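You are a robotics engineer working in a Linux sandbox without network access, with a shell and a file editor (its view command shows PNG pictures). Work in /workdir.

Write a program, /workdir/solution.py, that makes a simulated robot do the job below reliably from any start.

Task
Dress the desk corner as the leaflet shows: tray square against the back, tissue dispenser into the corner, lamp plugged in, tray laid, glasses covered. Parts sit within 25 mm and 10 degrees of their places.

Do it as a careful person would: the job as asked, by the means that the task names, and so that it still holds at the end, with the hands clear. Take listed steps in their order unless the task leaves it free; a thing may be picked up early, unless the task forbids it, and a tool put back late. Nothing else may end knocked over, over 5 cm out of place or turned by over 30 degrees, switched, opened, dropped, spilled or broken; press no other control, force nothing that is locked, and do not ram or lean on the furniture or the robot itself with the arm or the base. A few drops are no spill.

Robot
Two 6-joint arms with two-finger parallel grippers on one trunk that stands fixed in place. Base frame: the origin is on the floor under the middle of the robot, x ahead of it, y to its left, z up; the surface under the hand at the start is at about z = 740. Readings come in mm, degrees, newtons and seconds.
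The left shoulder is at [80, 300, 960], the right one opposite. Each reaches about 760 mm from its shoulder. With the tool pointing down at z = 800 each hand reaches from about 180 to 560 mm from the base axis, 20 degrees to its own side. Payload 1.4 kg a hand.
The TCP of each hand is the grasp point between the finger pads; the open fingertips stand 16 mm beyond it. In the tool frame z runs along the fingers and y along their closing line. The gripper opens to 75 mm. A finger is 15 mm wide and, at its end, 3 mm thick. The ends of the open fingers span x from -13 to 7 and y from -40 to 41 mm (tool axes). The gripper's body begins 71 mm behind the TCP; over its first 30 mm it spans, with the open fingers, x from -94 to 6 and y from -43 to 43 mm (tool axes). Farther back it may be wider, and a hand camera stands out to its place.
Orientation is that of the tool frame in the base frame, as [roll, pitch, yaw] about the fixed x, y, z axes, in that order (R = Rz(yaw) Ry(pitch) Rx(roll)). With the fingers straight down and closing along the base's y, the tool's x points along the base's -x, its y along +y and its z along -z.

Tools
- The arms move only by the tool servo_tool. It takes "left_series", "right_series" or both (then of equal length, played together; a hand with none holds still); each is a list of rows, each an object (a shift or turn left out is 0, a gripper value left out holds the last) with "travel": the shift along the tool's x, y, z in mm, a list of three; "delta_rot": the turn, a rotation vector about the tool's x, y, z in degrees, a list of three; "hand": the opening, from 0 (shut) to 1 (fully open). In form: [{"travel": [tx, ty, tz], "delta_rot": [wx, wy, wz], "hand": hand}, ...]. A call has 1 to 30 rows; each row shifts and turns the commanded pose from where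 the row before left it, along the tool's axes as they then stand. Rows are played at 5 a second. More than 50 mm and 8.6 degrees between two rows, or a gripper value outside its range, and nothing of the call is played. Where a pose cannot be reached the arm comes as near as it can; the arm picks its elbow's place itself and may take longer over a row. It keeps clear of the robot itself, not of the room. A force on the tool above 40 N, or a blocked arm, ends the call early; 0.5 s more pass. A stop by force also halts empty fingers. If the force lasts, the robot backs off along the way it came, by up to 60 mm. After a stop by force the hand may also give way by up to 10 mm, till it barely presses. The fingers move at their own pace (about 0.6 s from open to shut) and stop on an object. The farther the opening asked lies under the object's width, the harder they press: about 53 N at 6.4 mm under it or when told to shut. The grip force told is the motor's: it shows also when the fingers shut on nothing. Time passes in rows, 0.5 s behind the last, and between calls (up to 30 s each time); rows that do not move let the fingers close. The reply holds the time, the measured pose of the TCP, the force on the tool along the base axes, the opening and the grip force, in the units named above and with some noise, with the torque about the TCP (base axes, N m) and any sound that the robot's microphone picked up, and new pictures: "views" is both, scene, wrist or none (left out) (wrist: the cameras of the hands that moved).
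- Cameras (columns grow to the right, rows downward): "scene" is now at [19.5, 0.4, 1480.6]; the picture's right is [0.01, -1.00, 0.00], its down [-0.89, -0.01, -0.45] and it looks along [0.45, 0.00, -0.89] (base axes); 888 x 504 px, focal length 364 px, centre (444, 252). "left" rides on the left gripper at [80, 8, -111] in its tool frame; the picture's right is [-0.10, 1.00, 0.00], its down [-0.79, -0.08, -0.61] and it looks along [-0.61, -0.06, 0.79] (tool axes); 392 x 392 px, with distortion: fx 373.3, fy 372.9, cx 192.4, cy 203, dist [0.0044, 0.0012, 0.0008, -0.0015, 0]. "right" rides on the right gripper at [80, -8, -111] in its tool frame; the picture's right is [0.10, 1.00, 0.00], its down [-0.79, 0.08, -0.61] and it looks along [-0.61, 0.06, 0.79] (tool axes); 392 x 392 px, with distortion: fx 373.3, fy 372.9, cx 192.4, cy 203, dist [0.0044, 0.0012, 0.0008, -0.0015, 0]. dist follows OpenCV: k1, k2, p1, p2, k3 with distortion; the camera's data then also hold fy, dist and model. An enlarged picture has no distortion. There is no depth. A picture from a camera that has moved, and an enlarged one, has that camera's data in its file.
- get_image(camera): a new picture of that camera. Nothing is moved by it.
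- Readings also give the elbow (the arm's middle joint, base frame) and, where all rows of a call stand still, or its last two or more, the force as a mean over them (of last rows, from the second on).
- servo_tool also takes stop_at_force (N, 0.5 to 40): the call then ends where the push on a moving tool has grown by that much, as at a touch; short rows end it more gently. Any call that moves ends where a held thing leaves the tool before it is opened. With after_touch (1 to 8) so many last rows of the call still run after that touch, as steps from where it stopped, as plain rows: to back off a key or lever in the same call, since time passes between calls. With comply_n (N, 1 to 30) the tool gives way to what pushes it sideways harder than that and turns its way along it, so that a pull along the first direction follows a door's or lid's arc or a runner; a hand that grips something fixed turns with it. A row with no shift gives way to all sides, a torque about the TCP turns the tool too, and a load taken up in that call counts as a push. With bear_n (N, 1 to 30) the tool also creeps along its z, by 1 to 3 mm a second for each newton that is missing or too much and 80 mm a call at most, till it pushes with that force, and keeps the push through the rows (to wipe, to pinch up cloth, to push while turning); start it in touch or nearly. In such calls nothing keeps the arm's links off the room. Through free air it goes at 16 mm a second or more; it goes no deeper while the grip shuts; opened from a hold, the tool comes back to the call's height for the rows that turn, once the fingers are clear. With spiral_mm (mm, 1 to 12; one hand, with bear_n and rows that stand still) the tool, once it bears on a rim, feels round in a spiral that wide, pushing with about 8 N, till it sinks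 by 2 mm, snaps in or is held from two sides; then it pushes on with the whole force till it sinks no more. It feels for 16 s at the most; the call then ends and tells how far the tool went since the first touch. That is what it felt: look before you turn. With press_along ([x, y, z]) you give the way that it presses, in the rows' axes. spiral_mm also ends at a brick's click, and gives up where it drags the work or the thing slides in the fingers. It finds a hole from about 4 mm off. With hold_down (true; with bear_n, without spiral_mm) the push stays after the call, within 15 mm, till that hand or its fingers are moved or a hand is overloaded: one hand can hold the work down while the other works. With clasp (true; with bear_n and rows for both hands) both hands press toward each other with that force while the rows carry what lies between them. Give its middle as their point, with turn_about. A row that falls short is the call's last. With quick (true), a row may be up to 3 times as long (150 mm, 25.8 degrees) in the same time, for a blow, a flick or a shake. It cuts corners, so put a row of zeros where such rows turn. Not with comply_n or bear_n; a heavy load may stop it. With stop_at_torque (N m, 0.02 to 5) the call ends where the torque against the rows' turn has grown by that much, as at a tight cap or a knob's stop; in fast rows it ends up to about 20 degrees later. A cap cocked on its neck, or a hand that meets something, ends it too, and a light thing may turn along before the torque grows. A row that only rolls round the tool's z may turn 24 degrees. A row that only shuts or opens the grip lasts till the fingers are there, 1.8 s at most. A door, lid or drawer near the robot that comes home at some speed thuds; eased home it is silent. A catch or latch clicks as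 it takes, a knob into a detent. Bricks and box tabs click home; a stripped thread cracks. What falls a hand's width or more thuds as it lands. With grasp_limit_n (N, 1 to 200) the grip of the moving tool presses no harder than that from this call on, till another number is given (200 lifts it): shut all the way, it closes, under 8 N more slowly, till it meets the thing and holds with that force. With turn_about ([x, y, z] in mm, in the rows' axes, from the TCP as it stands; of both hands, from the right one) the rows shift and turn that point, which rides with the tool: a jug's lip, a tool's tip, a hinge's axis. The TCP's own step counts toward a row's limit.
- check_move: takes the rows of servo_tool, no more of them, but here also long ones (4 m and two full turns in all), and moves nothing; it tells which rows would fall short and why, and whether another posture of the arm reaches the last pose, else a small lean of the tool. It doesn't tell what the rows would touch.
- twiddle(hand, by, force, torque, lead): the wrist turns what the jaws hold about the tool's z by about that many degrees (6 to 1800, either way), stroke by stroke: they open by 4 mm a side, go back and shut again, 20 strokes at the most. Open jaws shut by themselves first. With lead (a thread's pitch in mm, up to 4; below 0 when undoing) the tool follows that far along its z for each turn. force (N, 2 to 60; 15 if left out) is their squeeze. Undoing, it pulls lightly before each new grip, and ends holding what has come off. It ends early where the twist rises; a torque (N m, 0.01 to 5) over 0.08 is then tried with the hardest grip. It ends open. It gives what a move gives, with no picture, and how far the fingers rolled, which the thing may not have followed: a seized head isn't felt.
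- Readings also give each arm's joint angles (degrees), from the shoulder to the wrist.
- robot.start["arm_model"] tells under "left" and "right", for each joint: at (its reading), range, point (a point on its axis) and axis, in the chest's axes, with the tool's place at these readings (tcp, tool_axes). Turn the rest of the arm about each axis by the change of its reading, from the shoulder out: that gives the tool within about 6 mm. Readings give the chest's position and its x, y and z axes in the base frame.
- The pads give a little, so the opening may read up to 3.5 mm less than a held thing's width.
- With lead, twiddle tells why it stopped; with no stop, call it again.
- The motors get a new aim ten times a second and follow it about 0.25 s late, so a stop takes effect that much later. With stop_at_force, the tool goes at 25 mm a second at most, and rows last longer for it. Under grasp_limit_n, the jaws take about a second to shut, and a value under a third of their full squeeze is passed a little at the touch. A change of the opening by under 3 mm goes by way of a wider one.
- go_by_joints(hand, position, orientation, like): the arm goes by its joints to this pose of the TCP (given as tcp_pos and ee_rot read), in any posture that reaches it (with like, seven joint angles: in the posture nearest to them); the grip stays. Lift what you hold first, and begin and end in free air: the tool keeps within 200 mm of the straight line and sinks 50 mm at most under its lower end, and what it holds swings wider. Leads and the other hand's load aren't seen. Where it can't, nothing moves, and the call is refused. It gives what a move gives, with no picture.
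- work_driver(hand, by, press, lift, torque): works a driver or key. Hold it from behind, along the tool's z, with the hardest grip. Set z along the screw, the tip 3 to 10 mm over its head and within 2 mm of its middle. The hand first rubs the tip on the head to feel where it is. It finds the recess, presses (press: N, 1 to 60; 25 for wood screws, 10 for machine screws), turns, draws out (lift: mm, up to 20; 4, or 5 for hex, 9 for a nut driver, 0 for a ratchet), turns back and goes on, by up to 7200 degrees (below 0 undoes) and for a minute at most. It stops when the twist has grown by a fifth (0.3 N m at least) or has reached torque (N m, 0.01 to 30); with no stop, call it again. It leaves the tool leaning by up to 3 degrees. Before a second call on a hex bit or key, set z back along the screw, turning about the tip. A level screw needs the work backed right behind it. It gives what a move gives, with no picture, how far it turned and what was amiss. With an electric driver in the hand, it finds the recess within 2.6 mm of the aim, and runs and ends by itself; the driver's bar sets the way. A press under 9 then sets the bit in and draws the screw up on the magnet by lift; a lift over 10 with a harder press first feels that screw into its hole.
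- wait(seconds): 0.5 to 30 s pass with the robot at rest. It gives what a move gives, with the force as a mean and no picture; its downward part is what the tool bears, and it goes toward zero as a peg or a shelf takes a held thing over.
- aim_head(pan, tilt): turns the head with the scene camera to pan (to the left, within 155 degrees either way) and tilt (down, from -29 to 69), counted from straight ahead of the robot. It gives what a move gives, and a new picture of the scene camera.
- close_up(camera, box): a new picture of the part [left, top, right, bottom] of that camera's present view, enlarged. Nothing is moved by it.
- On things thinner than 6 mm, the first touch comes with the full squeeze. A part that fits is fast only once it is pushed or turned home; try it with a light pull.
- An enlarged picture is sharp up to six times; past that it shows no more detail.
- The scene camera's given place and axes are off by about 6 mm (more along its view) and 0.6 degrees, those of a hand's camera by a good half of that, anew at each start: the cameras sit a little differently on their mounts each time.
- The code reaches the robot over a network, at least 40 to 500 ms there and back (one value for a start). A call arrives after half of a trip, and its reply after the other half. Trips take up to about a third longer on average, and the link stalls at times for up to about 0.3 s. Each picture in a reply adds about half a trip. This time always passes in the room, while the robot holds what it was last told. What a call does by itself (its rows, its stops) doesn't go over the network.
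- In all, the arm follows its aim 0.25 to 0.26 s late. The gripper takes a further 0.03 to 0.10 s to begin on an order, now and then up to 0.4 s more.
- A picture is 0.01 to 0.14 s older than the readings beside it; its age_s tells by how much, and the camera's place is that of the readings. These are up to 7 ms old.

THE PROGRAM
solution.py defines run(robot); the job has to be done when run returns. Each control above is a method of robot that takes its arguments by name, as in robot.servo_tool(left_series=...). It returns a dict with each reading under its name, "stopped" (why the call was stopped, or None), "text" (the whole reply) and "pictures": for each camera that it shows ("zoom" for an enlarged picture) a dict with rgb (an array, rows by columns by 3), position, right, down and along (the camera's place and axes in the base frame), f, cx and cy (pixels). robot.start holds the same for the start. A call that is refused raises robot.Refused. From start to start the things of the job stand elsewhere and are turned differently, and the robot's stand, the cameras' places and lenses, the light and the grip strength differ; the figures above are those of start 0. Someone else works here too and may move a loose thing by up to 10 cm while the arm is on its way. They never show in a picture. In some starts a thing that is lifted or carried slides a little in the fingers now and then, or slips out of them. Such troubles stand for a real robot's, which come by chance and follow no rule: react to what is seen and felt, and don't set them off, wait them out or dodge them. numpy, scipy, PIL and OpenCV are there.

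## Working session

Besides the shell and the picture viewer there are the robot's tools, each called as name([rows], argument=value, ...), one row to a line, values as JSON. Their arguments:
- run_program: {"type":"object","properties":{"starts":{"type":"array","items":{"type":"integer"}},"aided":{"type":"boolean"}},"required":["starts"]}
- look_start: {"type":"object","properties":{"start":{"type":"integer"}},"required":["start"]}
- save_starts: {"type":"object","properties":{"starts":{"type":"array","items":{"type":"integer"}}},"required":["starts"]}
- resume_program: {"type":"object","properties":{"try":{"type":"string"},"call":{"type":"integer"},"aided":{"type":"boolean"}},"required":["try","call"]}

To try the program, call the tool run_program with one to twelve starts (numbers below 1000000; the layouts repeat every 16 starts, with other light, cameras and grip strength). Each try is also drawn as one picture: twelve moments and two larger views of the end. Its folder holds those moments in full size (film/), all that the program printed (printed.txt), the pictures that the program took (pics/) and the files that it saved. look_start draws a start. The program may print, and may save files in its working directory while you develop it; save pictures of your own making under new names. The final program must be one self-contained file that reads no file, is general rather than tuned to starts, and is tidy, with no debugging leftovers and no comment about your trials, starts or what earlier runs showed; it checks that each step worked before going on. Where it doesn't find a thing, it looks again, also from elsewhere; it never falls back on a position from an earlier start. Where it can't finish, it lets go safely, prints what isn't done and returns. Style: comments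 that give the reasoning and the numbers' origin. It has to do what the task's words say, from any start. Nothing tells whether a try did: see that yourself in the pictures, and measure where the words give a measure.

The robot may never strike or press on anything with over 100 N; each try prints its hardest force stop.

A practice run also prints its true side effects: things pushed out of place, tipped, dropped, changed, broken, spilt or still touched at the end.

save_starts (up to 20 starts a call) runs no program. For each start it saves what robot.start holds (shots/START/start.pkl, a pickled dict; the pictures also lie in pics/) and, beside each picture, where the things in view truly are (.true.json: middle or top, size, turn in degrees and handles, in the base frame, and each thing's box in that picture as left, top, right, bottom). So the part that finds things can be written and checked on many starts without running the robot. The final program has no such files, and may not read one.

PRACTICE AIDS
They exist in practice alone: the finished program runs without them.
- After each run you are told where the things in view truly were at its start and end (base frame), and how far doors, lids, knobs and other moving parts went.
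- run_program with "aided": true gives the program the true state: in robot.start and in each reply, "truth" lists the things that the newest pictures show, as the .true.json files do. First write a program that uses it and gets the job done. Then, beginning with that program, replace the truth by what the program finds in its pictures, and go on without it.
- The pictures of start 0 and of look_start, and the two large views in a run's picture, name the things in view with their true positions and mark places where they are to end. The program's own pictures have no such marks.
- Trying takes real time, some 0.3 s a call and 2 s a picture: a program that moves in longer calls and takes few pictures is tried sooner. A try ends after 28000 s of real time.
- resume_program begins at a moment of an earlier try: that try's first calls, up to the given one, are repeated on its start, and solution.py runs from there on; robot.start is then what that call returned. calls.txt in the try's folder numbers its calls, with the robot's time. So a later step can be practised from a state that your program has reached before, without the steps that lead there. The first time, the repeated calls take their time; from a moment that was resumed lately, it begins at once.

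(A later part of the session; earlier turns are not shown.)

```bash
cd /workdir && cat src/e_arm.py
```

```text
# ---------------------------------------------------------------------------
# Moving an arm, and knowing where its hand truly is
# ---------------------------------------------------------------------------
PARKED = np.array([120, -10, 95, 80, 0, 0]) * DEG  # beside the trunk, out of the scene camera's sight
BRISK, STEADY, GENTLE = 32.0, 16.0, 5.0  # mean mm a row; the fastest rows are half as long again


def finger_outline(width):
    """The fingers' edges as the hand camera sees them, in the tool frame."""
    def part(a, b, side, inward, count, start, end):
        a, b = [(np.array(p) + (0, width / 2, 0)) * (1, side, 1) for p in (a, b)]
        return line(a + (b - a) * start, a + (b - a) * end, inward, DARK, count)

    tip, knee, heel = (6.35, 2.6, 14.6), (6.55, 7.35, -12.6), (6.7, 24, -52.5)
    parts = []
    for side in (-1, 1):
        parts += [part(tip, knee, side, (0, -side, 0), 12, 0.1, 0.9),
                  part(knee, heel, side, (0, -side, 0), 16, 0.1, 0.6)]
        if width > 20:
            parts.append(part((-11.2, -0.4, 7.2), (-51.6, 2.5, -36.7), side, (0, side, 0), 12, 0.2, 0.9))
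    return np.vstack(parts)


def finger_screens(width):
    """Hulls, in the tool frame, of what the hand hides from its own camera."""
    hulls = [Hull.around(grid((-90, 7), (-70, 70), (-66, -100)))]
    end = [(9, -1.5, 18), (9, 5, 18), (-13, -1.5, 12), (9, 10, -12), (-35, -1.5, -12), (9, -1.5, -12)]
    root = [(9, -1.5, -10), (9, 9, -10), (-34, -1.5, -10), (9, 28, -52), (9, 28, -70), (-85, 0, -70), (9, 0, -70)]
    return hulls + [Hull.around((np.array(points) + (0, width / 2, 0)) * (1, side, 1))
                    for points in (end, root) for side in (-1, 1)]


class Arm:
    def __init__(self, robot, side):
        self.robot, self.side = robot, side
        self.parked = PARKED * (SIDES[side], 1, 1, 1, 1, 1)
        self.errors, self.covariance = np.zeros(len(ERROR_TERMS) + 1), np.eye(len(ERROR_TERMS) + 1)
        self.held, self.hold, self.grasp = None, None, None  # hold: the held thing's pose in the tool frame
        self.load, self.mishaps = NO_LOAD, Counter()  # mishaps: how often each grasp has gone wrong
        self.q, self.mount = None, None  # mount: the camera's pose in the tool frame
        self.read(robot.start)
        self.aim = self.reading  # the commanded pose, from which the next rows count

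    # -- where the hand is --------------------------------------------------
    def read(self, reply):
        T = shift(*reply[self.side + "_tcp_pos"])
        T[:3, :3] = Rotation.from_euler("xyz", reply[self.side + "_ee_rot"], degrees=True).as_matrix()
        self.width, self.told = reply[self.side + "_grip_width"], reply.get("text", "")
        before, self.reading, self.q = self.q, T, joints_for(self.side, T)[0]
        if before is not None:  # the local error terms fade over some 60 degrees of joint travel
            keep = np.r_[np.ones(len(self.errors) - 6), np.full(6, math.exp(-norm(self.q - before) / (60 * DEG)))]
            self.errors = self.errors * keep
            self.covariance = self.covariance * np.outer(keep, keep) + np.diag(1 - keep ** 2)
        self.carry_along()

    def carry_along(self):
        if self.held:
            T = self.T @ self.hold
            if not self.held.lifted:  # it stays flat on the desk, however the hand tilts
                pinch = apply(inv(self.hold), PINCH)
                T = standing(*apply(T, pinch)[:2], DESK_Z, yaw_of(T)) @ shift(*-pinch[:2])
            self.held.T = T

    def forget_load(self):
        self.held.lose()
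        self.held = None

    def error(self, q):
        rates, sag = error_rates(self.side, q, self.load)
        return twist(rates @ self.errors + sag)

    @property
    def T(self):
        """The tool's true pose."""
        return self.reading @ self.error(self.q)

    @property
    def is_parked(self):
        return np.abs(self.q - self.parked).max() < 5 * DEG

    def postures(self, T, rounds=1):
        """Joint readings that truly bring the tool to T, and the angle left to the limits."""
        q, slack = joints_for(self.side, T)
        for _ in range(rounds):
            q, slack = joints_for(self.side, T @ inv(self.error(q)))
        return q, slack

    def guess(self):
        rates = error_rates(self.side, self.q, self.load)[0]
        return Guess(self.T, np.linalg.cholesky(rates @ self.covariance @ rates.T))

    def learn(self, guess):
        """Kalman update of the error terms from a fitted guess of the present pose."""
        gain = self.covariance @ error_rates(self.side, self.q, self.load)[0].T @ inv(guess.root).T
        self.errors = self.errors + gain @ guess.u
        self.covariance = self.covariance - gain @ (np.eye(6) - guess.covariance) @ gain.T
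        self.carry_along()

    def view(self):
        view = View(self.send(self.aim[None], views="wrist")["pictures"][self.side])
        if self.mount is None:
            self.mount = inv(self.reading) @ view.T
        view.T = self.T @ self.mount
        view.screens = [hull.at(inv(self.mount)) for hull in finger_screens(self.width)]
        return view

    def calibrate_mount(self):
        """Find the camera's place on the hand from the fingers' outlines at three openings."""
        root = np.diag([2.4, 1.6, 4.6] + [0.2 * DEG] * 3)  # the mounts' scatter, in the camera's axes
        for width in (OPEN, 35, 0):
            self.grip(width)
            view = self.view()
            view.screens = []
            gap = self.width if width else -2.1  # shut pads are pressed in
            mount, fingers = Guess(self.mount, root), Guess(np.eye(4), np.zeros(6), lambda _: finger_outline(gap))
            fit_outlines(view, mount, np.eye(4), [fingers], (18, 12, 8, 5, 3, 2.5))
            if fingers.share > 0.5:
                self.mount, root = mount.T, root @ np.linalg.cholesky(mount.covariance)
        self.grip(OPEN)

    def clearance(self, q, width, solids, loaded=False):
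        """For each posture, the least gap from the arm, and its load, to the solids and to the robot."""
        frames = link_frames(self.side, q)
        tool, hand = frames[6] @ self.error(q), hand_balls(self.side, width)
        parts = [(tool, hand)] + [(tool @ inv(frames[6]) @ frames[k], balls) for k, balls in LINK_BALLS.items()]
        centres = np.concatenate([apply(T, balls[:, :3]) for T, balls in parts], 1)
        radii = np.concatenate([balls[:, 3] for _, balls in parts])
        # The fingers have to come near the desk top, the rest should not.
        above = (centres[..., 2] - radii)[:, 2 * len(FINGER_BALLS):].min(1) - DESK_Z - Tray.FLOOR
        # The servo keeps the hand off the robot by its readings, so both poses have to be clear.
        found = [above, gaps(solids + ROBOT_PARTS[self.side], centres, radii),
                 gaps(SERVO_GUARDS[self.side], apply(frames[6], hand[:, :3]), hand[:, 3]) - 2]
        if loaded and self.held:
            found.append(gaps(solids + ROBOT_PARTS[self.side], apply(tool @ self.hold, self.held.skin), 0))
        return np.min(found, axis=0)

    # -- moving -------------------------------------------------------------
    def send(self, poses, width=None, **options):
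        """Play one row for each commanded pose; returns the last reply."""
        steps = twist_of(inv(np.concatenate([self.aim[None], poses[:-1]])) @ poses)
        rows = [{"travel": step[:3].tolist(), "delta_rot": (step[3:] / DEG).tolist()} for step in steps]
        if width is not None:
            rows[0]["hand"] = float(np.clip(width / OPEN, 0, 1))
        for first in range(0, len(rows), 30):
            reply = self.robot.servo_tool(**{self.side + "_series": rows[first:first + 30]}, **options)
            self.read(reply)
            self.aim = poses[first:first + 30][-1]
            # A row that falls short also ends the call, but only the text says so.
            if reply["stopped"] or "out of reach" in self.told:
                self.aim = self.reading
                raise Trouble(f"the {self.side} arm stopped: {reply['stopped'] or 'out of reach'}")
            if self.held and not self.grasp.fits(self.width):
                raise Trouble(f"the {self.held.name} slipped out of the fingers")
        return reply

    def grip(self, width, force=200):
        self.send(np.array([self.aim] * (1 if force == 200 else 4)), width, grasp_limit_n=force)

    def lag(self):
        """How far each joint stays behind its command through friction (measured in small steps)."""
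        shoulder = abs(gravity_torques(link_frames(self.side, self.q))[1])
        return np.array([0.17, 0.17 + 0.03 * shoulder, 0.17, 0.13, 0.2, 0.15]) * DEG

    def command(self, q):
        """The command that holds these postures against the load, were there no friction."""
        return q - load_torques(link_frames(self.side, q), self.load) / STIFFNESS

    def follow(self, q, pace, width=None, **options):
        """Move along closely spaced postures, easing in and out."""
        lag, poses = self.lag(), tool_at(self.side, q)
        extra = joints_for(self.side, self.aim)[0] - self.command(self.q)
        lead = np.clip(extra, -lag, lag)
        # What the command had beyond friction fades out, so that a change of load comes softly.
        fading = 1 + int(np.abs(extra - lead).max() / (1.5 * DEG))
        steps = twist_of(inv(poses[:-1]) @ poses[1:])
        # A row may shift 50 mm and turn 8.6 degrees, so a degree counts as 7 mm.
        way = np.r_[0, np.cumsum(np.maximum(norm(steps[:, :3]), 7 * norm(steps[:, 3:]) / DEG) + 1e-6)]
        t = np.linspace(0, 1, math.ceil(way[-1] / pace) + fading + 1)[1:]
        t = t - 0.3 * np.sin(2 * math.pi * t) / (2 * math.pi) * (1 if pace == BRISK else 2)
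        rows = np.stack([np.interp(t * way[-1], way, angles) for angles in q.T], 1)
        commands = self.command(rows) + np.outer(np.maximum(1 - np.arange(1, len(t) + 1) / fading, 0), extra - lead)
        for command, step in zip(commands, np.diff(np.vstack([self.q, rows]), axis=0)):
            lead = np.clip(lead + 4 * step, -lag, lag)  # each joint is led by its lag in the way that it goes
            command += lead
        commands = np.clip(commands, JOINT_LOW - 0.7 * SPARE, JOINT_HIGH + 0.7 * SPARE)
        self.send(tool_at(self.side, np.vstack([commands, commands[-1]])), width, **options)

    def line(self, T):
        """Postures along the straight way from here to the true pose T."""
        q, slack = self.postures(between(self.T, T, 12), 2)
        if slack[1:].min() < -2 * SPARE or np.abs(np.diff(q, axis=0)).max() > 30 * DEG:
            raise Trouble(f"the {self.side} arm can't go straight there")
        return q

    def reach(self, T, pace=STEADY, width=None, **options):
        self.follow(self.line(T), pace, width, **options)

    def carry(self, place, pace=GENTLE, push=None, point=None):
        """Move the load straight to this pose; it bears its weight, or pushes with a force at a point of it.

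        The joints are so soft that a command beyond a surface would skid along it.  So the command
        stays at the surface, and each joint is led by just the angle that yields the force.
        """
        force = self.held.weight * UP if push is None else push
        self.load = -force, apply(self.hold, self.held.skin.mean(0) if point is None else point)
        self.reach(place @ inv(self.hold), pace)

    def relax(self):
        T, self.load = self.T, NO_LOAD
        self.reach(T)

    def settle(self, T, tolerance=1.0, tries=3):
        """Nudge the joints till the tool is within tolerance of the true pose T."""
        if norm(twist_of(inv(self.T) @ T)[3:]) > 2 * DEG:
            self.reach(T, GENTLE)
        for _ in range(tries):
            if norm(self.T[:3, 3] - T[:3, 3]) < tolerance:
                break
            wanted, command = self.postures(T, 2)[0], joints_for(self.side, self.aim)[0]
            way, extra = np.sign(wanted - self.q), command - self.command(self.q)
            # A joint that goes on keeps the lead that it has; one that turns back first crosses its friction.
            led = self.command(wanted) + way * np.clip(way * extra, self.lag() * 0.8, 2.5 * DEG)
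            command = np.where(np.abs(wanted - self.q) > 0.04 * DEG, led, command)
            self.send(tool_at(self.side, np.array([command] * 2)))

    def reset_aim(self, q):
        """Command a posture in absolute terms, which rids the rows' origin of any drift."""
        T = tool_at(self.side, q)
        angles = Rotation.from_matrix(T[:3, :3]).as_euler("xyz", degrees=True)
        self.read(self.robot.go_by_joints(hand=self.side, position=T[:3, 3].tolist(), orientation=angles.tolist()))
        self.aim = T
```

```bash
cd /workdir && cat src/f_desk.py src/g_plan.py
```

```text
# ---------------------------------------------------------------------------
# What is known of the desk
# ---------------------------------------------------------------------------
class Sighting:
    """A thing's outline fitted to a picture near a trial pose, and how far the picture bears it out."""

    def __init__(self, view, thing, guess):
        self.T, self.guess = guess.T, guess
        poses = facing(view, thing, self.T[None])
        samples = thing.samples[view.sees(apply(poses[0], thing.samples[:, :3]), guess.hulls)]
        weight = np.abs(samples[:, 4]).sum()
        self.visible = weight / np.abs(thing.samples[:, 4]).sum()
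        self.colour = colour_scores(view, samples, poses)[0] / max(weight, 0.1)
        self.merit = (self.colour + guess.share) * math.sqrt(self.visible)
        self.in_sight = self.visible > 0.3 and guess.seen >= 15
        # True sightings reach 0.7 or more in both measures; look-alikes fail in at least one.
        self.holds = self.in_sight and min(self.colour, guess.share) > 0.45 and self.colour + guess.share > 1.25
        # From low down the colour samples miss, but an outline that stays put tells enough.
        self.stays = self.holds or guess.seen >= 12 and guess.share > 0.7
        self.gone = not self.stays and guess.seen >= 12 and guess.share < 0.5


def facing(view, thing, poses):
    """The poses, turned toward the eye if the thing is round."""
    if thing.period:
        return poses
    eye = apply(inv(poses), view.eye)
    return poses @ turn(2, np.arctan2(eye[:, 1], eye[:, 0]))


class Desk:
    def __init__(self, robot):
        self.robot = robot
        self.corner, self.leaflet, self.tray, self.dispenser = Corner(), Leaflet(), Tray(), Dispenser()
        self.lamp, self.remote = Lamp(), Remote()
        self.bottles, self.tumblers, self.covers = [Bottle(), Bottle()], [Tumbler(), Tumbler()], [Cover(), Cover()]
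        # The most distinct things are sought first, so that they can't be taken for the others.
        self.loose = [self.tray, self.dispenser, *self.bottles, self.lamp, *self.covers, self.remote, *self.tumblers]
        self.uneven = []  # places where a load came down on something unseen
        self.plain, self.given_scene_pose, self.scene_pose, self.wood = None, None, None, {}

    def known(self, *without):
        return [t for t in [self.corner, self.leaflet] + self.loose if t.T is not None and t not in without]

    def missing(self):
        return [thing for thing in self.loose if thing.T is None]

    def solids(self, *without):
        return [solid for thing in self.known(*without) for solid in thing.solids_at(thing.T)]

    def hulls(self, *without):
        robot = [part.hull for part in (ROBOT_BODY, *PARKED_BULK.values())]
        return robot + [hull for thing in self.known(*without) for hull in thing.hulls()]

    def places(self, step, margin=0):
        """Points all over the desk top; before the corner is found, all over the arms' range."""
        if self.corner.T is None:
            return grid(np.arange(250, 850, step), np.arange(-450, 550, step), [DESK_Z])
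        x0, x1, y0, y1 = np.array(DESK_AREA) + (margin, -margin, margin, -margin)
        return apply(self.corner.T, grid(np.arange(x0, x1, step), np.arange(y0, y1, step), [0]))

    def floor(self, places):
        """The height at which something stands at these places: on the tray or on the desk."""
        if self.tray.T is None:
            return np.full(len(places), DESK_Z)
        return DESK_Z + Tray.FLOOR * (Tray.bulk.at(self.tray.T).distance(places * (1, 1, 0) + (DESK_Z + 9) * UP) < 0)

    def find_wood(self, view, camera):
        """Take the wood's colour from the warmer half of the bare desk; if little shows, from before."""
        points = self.places(12, 20)
        points = points[view.sees(points, self.hulls()) & (self.floor(points) == DESK_Z)]
        if len(points) > 30 or camera not in self.wood:
            shades = sample(view.shade, view.project(points)) if len(points) > 30 else view.shade.reshape(-1, 3)
            self.wood[camera] = np.median(shades[shades[:, 1] >= np.median(shades[:, 1])], axis=0)
        view.wood = self.wood[camera]

    def sighting(self, view, thing, T, doubt):
        """Fit the thing's outline, starting from T, which may be off by doubt."""
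        guess = thing.guess(T, doubt, self.hulls(thing))
        reach = np.clip(1.5 * doubt * view.f / norm(T[:3, 3] - view.eye), 4, 20)
        fit_outlines(view, Guess(view.T, np.zeros(6)), np.eye(4), [guess], (reach, 0.7 * reach, 0.4 * reach + 2, 3, 2.5))
        return Sighting(view, thing, guess)

    def search(self, view, thing):
        """Look for the thing all over the picture; returns the best sighting that holds, if any."""
        places = self.places(thing.step)
        if thing is not self.tray:
            places[:, 2] = self.floor(places)
        colour, points = thing.anchors
        near, height = cv2.dilate(view.colour(colour), np.ones((3, 3))), points[0][2] * UP
        places = places[sample(near, view.project(places + height), cv2.BORDER_CONSTANT) > 0]
        places = places[view.sees(places + height, self.hulls(thing))]
        places = places[gaps(self.solids(thing), places[:, None] + 12 * UP, 0) > 8]
        trials = [facing(view, thing, standing(*places.T, yaw) @ shift(-x, -y))
                  for yaw in thing.yaws for x, y, _ in points]
        scores = np.array([colour_scores(view, thing.samples, poses) for poses in trials])
        which, scores, found = scores.argmax(0), scores.max(0) / np.abs(thing.samples[:, 4]).sum(), []
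        while len(scores) and scores.max() > 0.1 and len(found) < 4 * len(thing.variants):
            k = scores.argmax()
            found += [self.sighting(view, thing, trials[which[k]][k] @ turn(2, variant), 2 * thing.step)
                      for variant in thing.variants]
            scores[norm(places - places[k]) < 5 * thing.step] = -1
        found += [self.sighting(view, thing, home, 6) for home in thing.homes
                  if not any(norm(home[:3, 3] - other.T[:3, 3]) < 30 for other in self.known(thing, self.tray))]
        return max((s for s in found if s.holds), key=lambda s: s.merit, default=None)

    def scene_view(self):
        """The scene camera's picture at twice its size, put together from four close-ups."""
        plain = self.plain
        height, width = plain["rgb"].shape[:2]
        whole = dict(plain, rgb=np.zeros((2 * height, 2 * width, 3), np.uint8),
                     f=2 * plain["f"], cx=2 * plain["cx"], cy=2 * plain["cy"])
        for left, top in grid((0, width // 2), (0, height // 2)).tolist():
            part = self.robot.close_up(camera="scene", box=[left, top, left + width // 2, top + height // 2])
            part = part["pictures"]["zoom"]
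            scale = whole["f"] / part["f"]
            to_whole = np.array([[scale, 0, whole["cx"] - 0.5 - scale * (part["cx"] - 0.5)],
                                 [0, scale, whole["cy"] - 0.5 - scale * (part["cy"] - 0.5)]])
            cv2.warpAffine(part["rgb"], to_whole, (2 * width, 2 * height), whole["rgb"], cv2.INTER_NEAREST,
                           cv2.BORDER_TRANSPARENT)
        view = View(whole)
        if self.scene_pose is not None:
            view.T = self.scene_pose
        self.find_wood(view, "scene")
        return view

    def calibrate_scene(self, view):
        """Fit the scene camera's pose to the robot's own front edge and to everything known."""
        def front_edge(_):
            sides = [line((135, y, 860), (160, y, 860), (0, -y, 0), DARK, 6) for y in (-430, 430)]
            front = [line((162, -430, 860), (162, 430, 860), (-1, 0, 0), kind, 40) for kind in (DARK, COOL)]
            return np.vstack(sides + front)

        things = [thing for thing in self.known() if thing is not self.leaflet]
        camera = Guess(self.given_scene_pose, [5, 5, 7] + [0.6 * DEG] * 3)
        camera.u = np.linalg.solve(camera.root, twist_of(inv(camera.base) @ view.T))
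        guesses = [thing.guess(thing.T, 15, self.hulls(thing)) for thing in things]
        fit_outlines(view, camera, np.eye(4), guesses + [Guess(np.eye(4), [0.5, 0.5, 0.5, 0, 0, 0], front_edge)],
                     (20, 14, 10, 6, 4, 3, 2.5) if len(things) == 1 else (4, 3, 2.5))
        self.scene_pose = view.T
        for thing, guess in zip(things, guesses):
            thing.T = guess.T

    def update(self, view, doubt):
        """Check each thing where it is believed to be, then search for those that are missing."""
        for thing in self.known(self.corner):
            sighting = max((self.sighting(view, thing, thing.T, off) for off in (3, 10)), key=lambda s: s.merit)
            if sighting.holds:
                thing.T, thing.doubt = sighting.T, doubt
            elif sighting.visible > 0.6:
                thing.lose()
        self.seek_missing(view, doubt)

    def seek_missing(self, view, doubt):
        for thing in [self.leaflet] + self.loose:
            if thing.T is None:
                sighting = self.search(view, thing)
                if sighting:
                    thing.T, thing.doubt = sighting.T, doubt

    def find_corner(self):
        """Find the socket, with the head turned elsewhere if need be; from then on the head stays as it is."""
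        for pan, tilt in ((0, 60), (0, 50), (20, 55), (-20, 55)):
            self.plain = self.robot.aim_head(pan=pan, tilt=tilt)["pictures"]["scene"]
            view = self.scene_view()
            sighting = self.search(view, self.corner)
            if sighting:
                self.corner.T, self.given_scene_pose = sighting.T, view.T
                self.calibrate_scene(view)
                self.find_wood(view, "scene")
                self.seek_missing(view, 1.0)
                self.calibrate_scene(view)
                return self.update(view, 1.0)
        raise Trouble("the socket is not in sight")

    def survey(self):
        """Look over the desk with the scene camera; the arms must be out of its sight."""
        view = self.scene_view()
        self.update(view, 1.0)
        return view

    def glance(self, arm):
        """Look with the hand camera, which corrects the hand's pose and the things in sight.

        Returns the view and a sighting for each thing that should show in it.
        """
        view = arm.view()
        self.find_wood(view, arm.side)
        sightings = {arm.held: self.look_at_load(view, arm)} if arm.held else {}

        def fresh(things):
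            return [thing.guess(thing.T, max(thing.doubt, 0.5), self.hulls(thing)) for thing in things]

        things = self.known(arm.held, self.leaflet)
        parts = [guess.edges_in(view) for guess in fresh(things)]
        things, E = [thing for thing, part in zip(things, parts) if len(part) > 5], np.vstack(parts)
        if not things:
            return view, sightings
        # How far off the edges may show, as an angle: from the hand's turns and from its shifts.
        root = arm.guess().root
        spread = norm(root[3:]).max() + norm(root[:3]).max() / np.median(norm(E[:, :3] - view.eye))
        reach = np.clip(2 * spread * view.f, 6, 16)
        starts = [view.T] + (rough_aims(view, E, min(2 * spread, 8 * DEG), 3) if spread > 1.3 * DEG else [])
        fits = []
        for start in starts:
            hand, guesses = arm.guess(), fresh(things)
            hand.u = np.linalg.solve(hand.root, twist_of(inv(hand.base) @ start @ inv(arm.mount)))
            agreed = fit_outlines(view, hand, arm.mount, guesses, (reach, 0.8 * reach, 0.5 * reach + 1, 4, 3, 2.5))
            fits.append((agreed - hand.u @ hand.u, hand, guesses))
        _, hand, guesses = max(fits, key=lambda fit: fit[0])
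        view.T = hand.T @ arm.mount
        self.last_hand = hand  # DEV
        if hand.share > 0.45 and hand.seen > 20:
            arm.learn(hand)
        for thing, guess in zip(things, guesses):
            sighting = Sighting(view, thing, guess)
            if not sighting.stays and guess.seen >= 12:  # it may only be a little farther off than was thought
                loosely = self.sighting(view, thing, thing.T, 10)
                sighting = loosely if loosely.holds else sighting
            if sighting.stays and sighting.visible > 0.3 and thing is not self.corner:  # a sliver would mislead
                thing.T, thing.doubt = sighting.T, 1.0
            sightings[thing] = sighting
        return view, sightings

    def look_at_load(self, view, arm):
        """See how the held thing lies in the fingers: as before, or else sunk or swung between the pads."""
        thing, tool = arm.held, arm.T
        pinch = standing(*apply(tool, PINCH), heading_of(tool))

        def fitted(sunk, swung, reaches):
            T = pinch @ shift(0, 0, -sunk) @ turn(1, swung * DEG) @ inv(pinch) @ thing.T
            axes, point = (inv(T) @ pinch)[:3, :3], (inv(T) @ pinch)[:3, 3]
            rates = np.block([[axes, np.cross(point, axes.T).T], [np.zeros((3, 3)), axes]])
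            guess = Guess(T, rates * thing.play, thing.outline, self.hulls(thing))
            fit_outlines(view, Guess(view.T, np.zeros(6)), np.eye(4), [guess], reaches)
            return guess

        def merit(guess):
            return guess.share - 0.01 * norm(apply(guess.T, thing.skin) - apply(thing.T, thing.skin)).mean() ** 0.5

        wide = (20, 13, 8, 4, 3, 2.5)
        guess = max(fitted(0, 0, (7, 4, 3, 2.5)), fitted(0, 0, wide), key=merit)
        if guess.share < 0.92 and thing.lifted:
            slid = max((fitted(*slide, wide) for slide in grid((0, 6, 12, 19), range(-27, 28, 9))), key=merit)
            # Among so many tries one fits a little better by chance; a real slide halves the misfit.
            if 1.05 - slid.share < 0.5 * (1.05 - guess.share):
                guess = slid
        if guess.share > 0.5:
            arm.hold, thing.T = arm.hold @ inv(thing.T) @ guess.T, guess.T
        return Sighting(view, thing, guess)


# ---------------------------------------------------------------------------
# Planning
# ---------------------------------------------------------------------------
LIFT = 35.0  # a load is raised this far straight up, which clears the tray's rim


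def polar(side, T):
    """A pose as the arm finds it natural: azimuth, radius, height, and the hand's turn, lean and cant."""
    x, y, z = T[:3, 3] - (60, 300 * SIDES[side], 0)
    azimuth, cant = math.atan2(y, x), math.asin(T[2, 1])
    ahead, _, up = (turn(0, -cant) @ turn(2, -heading_of(T)) @ T)[:3, 2]
    return np.array([azimuth, math.hypot(x, y), z, wrap(heading_of(T) - azimuth), math.atan2(ahead, -up), cant])


def from_polar(side, c):
    azimuth, radius, z, turned, lean, cant = np.moveaxis(c, -1, 0)
    return hand_pose(60 + radius * np.cos(azimuth), 300 * SIDES[side] + radius * np.sin(azimuth), z,
                     azimuth + turned, lean, cant)


def shortfall(value, wanted, scale):
    """A cost that grows with the square of what a value lacks."""
    return (np.maximum(wanted - value, 0) / scale) ** 2


def plan_route(arm, goal, solids):
    """Postures along a smooth arch from here to the goal: clear of everything, yet no higher than needed."""
    def margins(curves):
        q, slack = arm.postures(from_polar(arm.side, curves))
        return q, slack, arm.clearance(q.reshape(-1, 6), arm.width, solids, True).reshape(slack.shape)

    ends = np.array([polar(arm.side, arm.T), polar(arm.side, goal)])
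    t, k = np.linspace(0, 1, 41), np.arange(8)
    bezier = np.array([math.comb(7, i) for i in k]) * t[:, None] ** k * (1 - t[:, None]) ** (7 - k)
    _, slack, gap = margins(ends)
    if slack[1] < -2 * SPARE or gap[1] < -4:
        raise Trouble(f"the {arm.side} arm can't get there")
    # Near its ends a route may be as tight as they are.
    least_gap = np.minimum(14, np.minimum(gap[0] + 60 * t, gap[1] + 60 * (1 - t)) - 2)
    least_slack = min(slack.min() - 0.5 * DEG, 2 * DEG)
    unit_step = np.array([0.2 * DEG, 1, 1, 0.3 * DEG, 0.3 * DEG, 0.15 * DEG])

    def lacks(slack, gap, spare=0):
        return np.maximum(np.concatenate([least_gap - gap, (least_slack - slack) / DEG], -1) + spare, 0)

    def judge(controls):
        curves = bezier @ controls
        q, slack, gap = margins(curves)
        steps = np.abs(np.diff(q, axis=1)).max(-1)
        faults = lacks(slack, gap).sum(1) + np.maximum(steps - 25 * DEG, 0).sum(1) / DEG
        cost = shortfall(gap, 30, 5).mean(1) + shortfall(slack, 8 * DEG, 3 * DEG).mean(1) + steps.sum(1)
        if arm.held:  # a load is best kept low and upright
            cost += curves[..., 2].mean(1) / 25 + np.abs(curves[..., 4:] - ends[1, 4:]).sum(2).mean(1) / (8 * DEG)
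        return cost + 100 * (faults > 0) + faults, faults

    def mends(control):
        """Gauss-Newton steps, from bold to timid, that bend an arch away from where it is too tight."""
        lack = lacks(*margins(bezier @ control + np.vstack([0 * unit_step, np.diag(unit_step)])[:, None])[1:], 2)
        J = (np.tile(bezier[:, 1:-1], (2, 1))[..., None] * (lack[1:] - lack[0]).T[:, None]).reshape(-1, 36)
        return [-np.linalg.solve(J.T @ J + damping * np.eye(36), J.T @ lack[0]).reshape(6, 6) * unit_step
                for damping in (0.01, 0.1, 1)]

    controls = []
    for rise, back, lean in np.vstack([grid((0, 45, 100, 190), (-40, 0, 70, 150), [0]),
                                       grid((100, 190), (0, 70), [0.3])]):
        inner = ends + (0, -back, 0, 0, lean, 0)
        inner[:, 2] = ends[:, 2].max() + rise
        controls.append([ends[0], *np.repeat(inner, 3, 0), ends[1]])
    controls, random = np.array(controls), np.random.default_rng(0)
    for attempt in range(60):  # the best arches are bent till one is clear, and with a load a bit longer
        cost, faults = judge(controls)
        order = cost.argsort()
        if faults[order[0]] == 0 and attempt >= (6 if arm.held else 0):
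            return arm.postures(from_polar(arm.side, bezier @ controls[order[0]]), 2)[0]
        controls = controls[order[np.arange(24) % 3]]
        bends = np.cumsum(random.normal(size=(21, 6, 6)), 1) * 35 * random.random((21, 1, 1)) ** 2 * unit_step
        bends[::2] = bends[::2, ::-1]
        bends[:9] = np.stack([mends(control) for control in controls[:3]], 1).reshape(9, 6, 6)
        controls[3:, 1:-1] += bends
        controls[:, :, 2] = np.maximum(controls[:, :, 2], ends[:, 2].min())
    raise Trouble(f"no clear way for the {arm.side} arm")


def plan_approach(arm, T, point, solids):
    """A pose from which the open hand can go straight to T, and in which its camera shows the point."""
    behind = unit(np.cross(UP, T[:3, 1]))  # the way lies between the fingers, so they stay astride the thing
    slant, length = grid(np.arange(-20, 71, 10) * DEG, (30, 45, 70, 100)).T[..., None]
    offsets = length * (np.cos(slant) * UP + np.sin(slant) * behind)
    poses = shift(*np.moveaxis(offsets[:, None] * np.array([0.25, 0.5, 0.75, 1])[:, None], -1, 0)) @ T
    q, slack = arm.postures(poses)
    gap = arm.clearance(q.reshape(-1, 6), arm.width, solids).reshape(slack.shape)
    _, down, ahead = apply(inv(poses[:, -1] @ arm.mount), point).T
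    cost = (shortfall(gap, 25, 6).max(1) + shortfall(slack, 6 * DEG, 2 * DEG).max(1) + shortfall(offsets[:, 2], 80, 25)
            + shortfall(np.arctan2(down, ahead), -13 * DEG, 4 * DEG))  # the picture ends 28 degrees above its middle
    return poses[cost.argmin(), -1]


def grasp_costs(arm, thing, grasps, places, solids, step=15 * DEG, swings=np.eye(4)):
    """What each grasp costs at each place, infinite if it can't be done, and the turn of a round thing for it."""
    turns = np.arange(0, 2 * math.pi, step) if thing.period == 0 else np.zeros(1)
    poses = (places[:, None] @ turn(2, turns))[:, :, None] @ (swings @ np.array([grasp.T for grasp in grasps]))
    in_reach, costs = joints_for(arm.side, poses)[1] > -35 * DEG, np.full(poses.shape[:3], np.inf)
    openings = np.array([max(grasp.opening, grasp.size) for grasp in grasps])
    for opening in np.unique(openings):
        chosen = in_reach & (openings == opening)
        if chosen.any():
            q, slack = arm.postures(poses[chosen])
            if thing.lifted:
                slack = np.minimum(slack, joints_for(arm.side, shift(0, 0, LIFT) @ tool_at(arm.side, q))[1])
            gap = arm.clearance(q, opening, solids)
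            cost = shortfall(gap, 22, 7) + shortfall(slack, 14 * DEG, 6 * DEG) + 0.3 * q[:, 5] ** 2
            costs[chosen] = np.where((gap > 0) & (slack > 0.5 * DEG), cost, np.inf)
    return costs.min(1) + [grasp.penalty + 2 * arm.mishaps[grasp] for grasp in grasps], turns[costs.argmin(1)]


def take_costs(arm, thing, solids):
    """The same for all grasps of the thing where it lies; one that swings it needs room for that."""
    swings = np.array([grasp.swing for grasp in thing.grasps])
    costs, turns = grasp_costs(arm, thing, thing.grasps, thing.T[None], solids, swings=swings)
    askew = np.flatnonzero([grasp.skew for grasp in thing.grasps])
    for g in askew[costs[0, askew] < np.inf]:
        way = between(thing.T, thing.T @ swings[g], 4)[1:]
        costs[0, g] += np.inf if gaps(solids, apply(way, thing.skin), 0).min() < 5 else 0
    return costs[0], turns[0]


def stopovers(desk, thing, keep_out):
    """Poses in which the thing can stand free and in the scene camera's sight, and a cost for each."""
    places = desk.places(45, 55)
    places = places[(places[:, 0] > 230) & (norm((places - thing.T[:3, 3])[:, :2]) < 600)]
    places[:, 2] = desk.floor(places)
    yaws = np.arange(0, thing.period or 0.1, 30 * DEG) + yaw_of(thing.T)
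    poses = standing(*places.T[..., None], yaws).reshape(-1, 4, 4)
    skins = apply(poses, thing.skin)
    gap = gaps(desk.solids(thing) + keep_out, skins, 0)
    hidden = np.any([hull.hides(desk.scene_pose[:3, 3], skins[:, ::4].reshape(-1, 3)) for hull in desk.hulls(thing)], 0)
    free = (gap > 18) & (hidden.reshape(len(poses), -1).mean(1) < 0.15)
    for home in thing.homes:  # nothing is to come to its place before its turn
        free &= norm((poses - home)[:, :2, 3]) > 45
    for place in desk.uneven:
        free &= norm((poses - place)[:, :2, 3]) > 100
    if not free.any():
        raise Trouble(f"there is no free place for the {thing.name}")
    cost = shortfall(gap, FAR, 15) + norm((poses - thing.T)[:, :2, 3]) / 300 + (poses[:, 2, 3] > DESK_Z)
    return poses[free], cost[free]


class Move:
    """One arm takes a thing with a grasp and sets it down; the turns are those of a round thing."""

    def __init__(self, cost, arm, thing, grasp, take_turn, place, final):
        self.cost, self.arm, self.thing, self.grasp = cost, arm, thing, grasp
        self.take_turn, self.place, self.final = take_turn, place, final


def plan_move(desk, arms, thing, goals, keep_out=()):
    """The first move of the cheapest way to a goal, or aside if there are no goals; None if there is no way.

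    Where no grasp suits both ends, the thing is set down on the way and taken anew, by either hand.
    """
    def best_move(arm, chosen, places, costs, turns, final):
        total = takes[arm][0][chosen] + costs
        k, g = np.unravel_index(total.argmin(), total.shape)
        return Move(total[k, g], arm, thing, thing.grasps[chosen[g]], takes[arm][1][chosen[g]],
                    places[k] @ turn(2, turns[k, g]), final)

    hop, solids = 5.0, desk.solids(thing)  # hop: the cost of setting it down once more
    takes, arrivals, moves = {arm: take_costs(arm, thing, solids) for arm in arms}, {}, []
    for arm in arms if goals else ():
        costs, turns = grasp_costs(arm, thing, thing.grasps, np.array(goals), solids)
        costs[:, [not grasp.final for grasp in thing.grasps]] = np.inf
        arrivals[arm] = costs.min(0)
        moves.append(best_move(arm, np.arange(len(thing.grasps)), goals, costs, turns, True))
    if min([move.cost for move in moves], default=np.inf) > hop + 2:
        (places, extra), tables = stopovers(desk, thing, list(keep_out)), {}
        for arm in arms:
            penalties = [grasp.penalty for grasp in thing.grasps]
            rankings = [takes[arm][0], arrivals.get(arm, penalties), penalties]
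            useful = np.unique([np.argsort(ranking)[:5] for ranking in rankings])
            tables[arm] = useful, *grasp_costs(arm, thing, [thing.grasps[g] for g in useful], places, solids, 30 * DEG)
        if goals:  # add what it costs to get on from each stopover, by one move or by two
            once = np.min([(costs + arrivals[arm][useful]).min(1) for arm, (useful, costs, _) in tables.items()], 0)
            twice = np.min([(costs + (costs + (extra + once + hop)[:, None]).min(0)).min(1)
                            for _, costs, _ in tables.values()], 0)
            extra = extra + np.minimum(once, twice) + hop
        moves += [best_move(arm, useful, places, costs + extra[:, None], turns, False)
                  for arm, (useful, costs, turns) in tables.items()]
    return min((move for move in moves if move.cost < np.inf), key=lambda move: move.cost, default=None)


def plan_slide(desk):
    """Poses along which the tray can slide home, turning close by the back board, and what is in its way."""
    tray, corner = desk.tray, desk.corner.T
    start = inv(corner) @ tray.T
    (x, y), yaw = start[:2, 3], yaw_of(start)
    rim = rounded(133.5, 164, 24, 9, ANY, 15)[:, :3]
    beside = [t for t in desk.known(tray, desk.corner) if desk.floor(t.T[None, :3, 3])[0] == DESK_Z and t.T[2, 3] < 760]
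    t, ways = np.linspace(0, 1, 31), []
    for turned in [a for a in (wrap(-yaw, math.pi) + k * math.pi for k in (-1, 0, 1)) if abs(a) < 115 * DEG]:
        for swerve in (0, -20, 20, -45, 45, -75, 75):
            yaws = yaw + turned * np.clip((t - 0.1) / 0.7, 0, 1)
            ys = np.interp(t, (0, 0.1, 0.35, 0.6, 0.85), (y, y, y / 2 + swerve, y / 2 + swerve, 0))
            # It keeps 15 mm from the board while it turns, as it slews a little in the grip.
            limit = -apply(turn(2, yaws), rim)[..., 0].max(1) - np.interp(t, (0, 0.1, 0.85, 1), (0, 15, 15, 0))
            xs = np.minimum(np.interp(t, (0.1, 0.85), (x, -133.5)), limit)
            xs[0] = x
            poses = corner @ standing(xs, ys, 0, yaws)
            rims = apply(poses, rim)
            found = {thing: gaps(thing.solids_at(thing.T), rims, 0) for thing in beside}
            blockers = [thing for thing, gap in found.items() if gap.min() < min(10, gap[0] - 2)]
            cost = (10 * len(blockers) + sum(shortfall(gap.min(), 25, 10) for thing, gap in found.items()
                                             if thing not in blockers)
                    + 3 * (desk.dispenser in blockers) + abs(swerve) / 30 + abs(turned))
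            ways.append((cost, poses, blockers))
    return min(ways, key=lambda way: way[0])[1:]
```

```bash
cd /workdir && grep -h -i "snap" runs/03[0-5]*/dev.txt | cut -c1-220 | head -8; grep -h "REPLY" runs/031*/dev.txt | grep -v "stops so far" | sed 's/^#[0-9]* //' | cut -c1-160 | sed 's/[0-9.]\+/N/g' | sort | uniq -c | sort -rn | head -20
```

```text
#133 REPLY servo_tool heard: snap
#138 REPLY servo_tool heard: snap
#182 REPLY servo_tool heard: snap
#135 REPLY servo_tool heard: snap
#156 REPLY servo_tool heard: snap
#215 REPLY servo_tool heard: snap
#165 the lamp did not snap in
#132 the lamp did not snap in
      6 REPLY servo_tool heard: snap
      1 REPLY servo_tool stopped in row N (left hand): the held thing left the tool; the commanded pose is now the measured one
```

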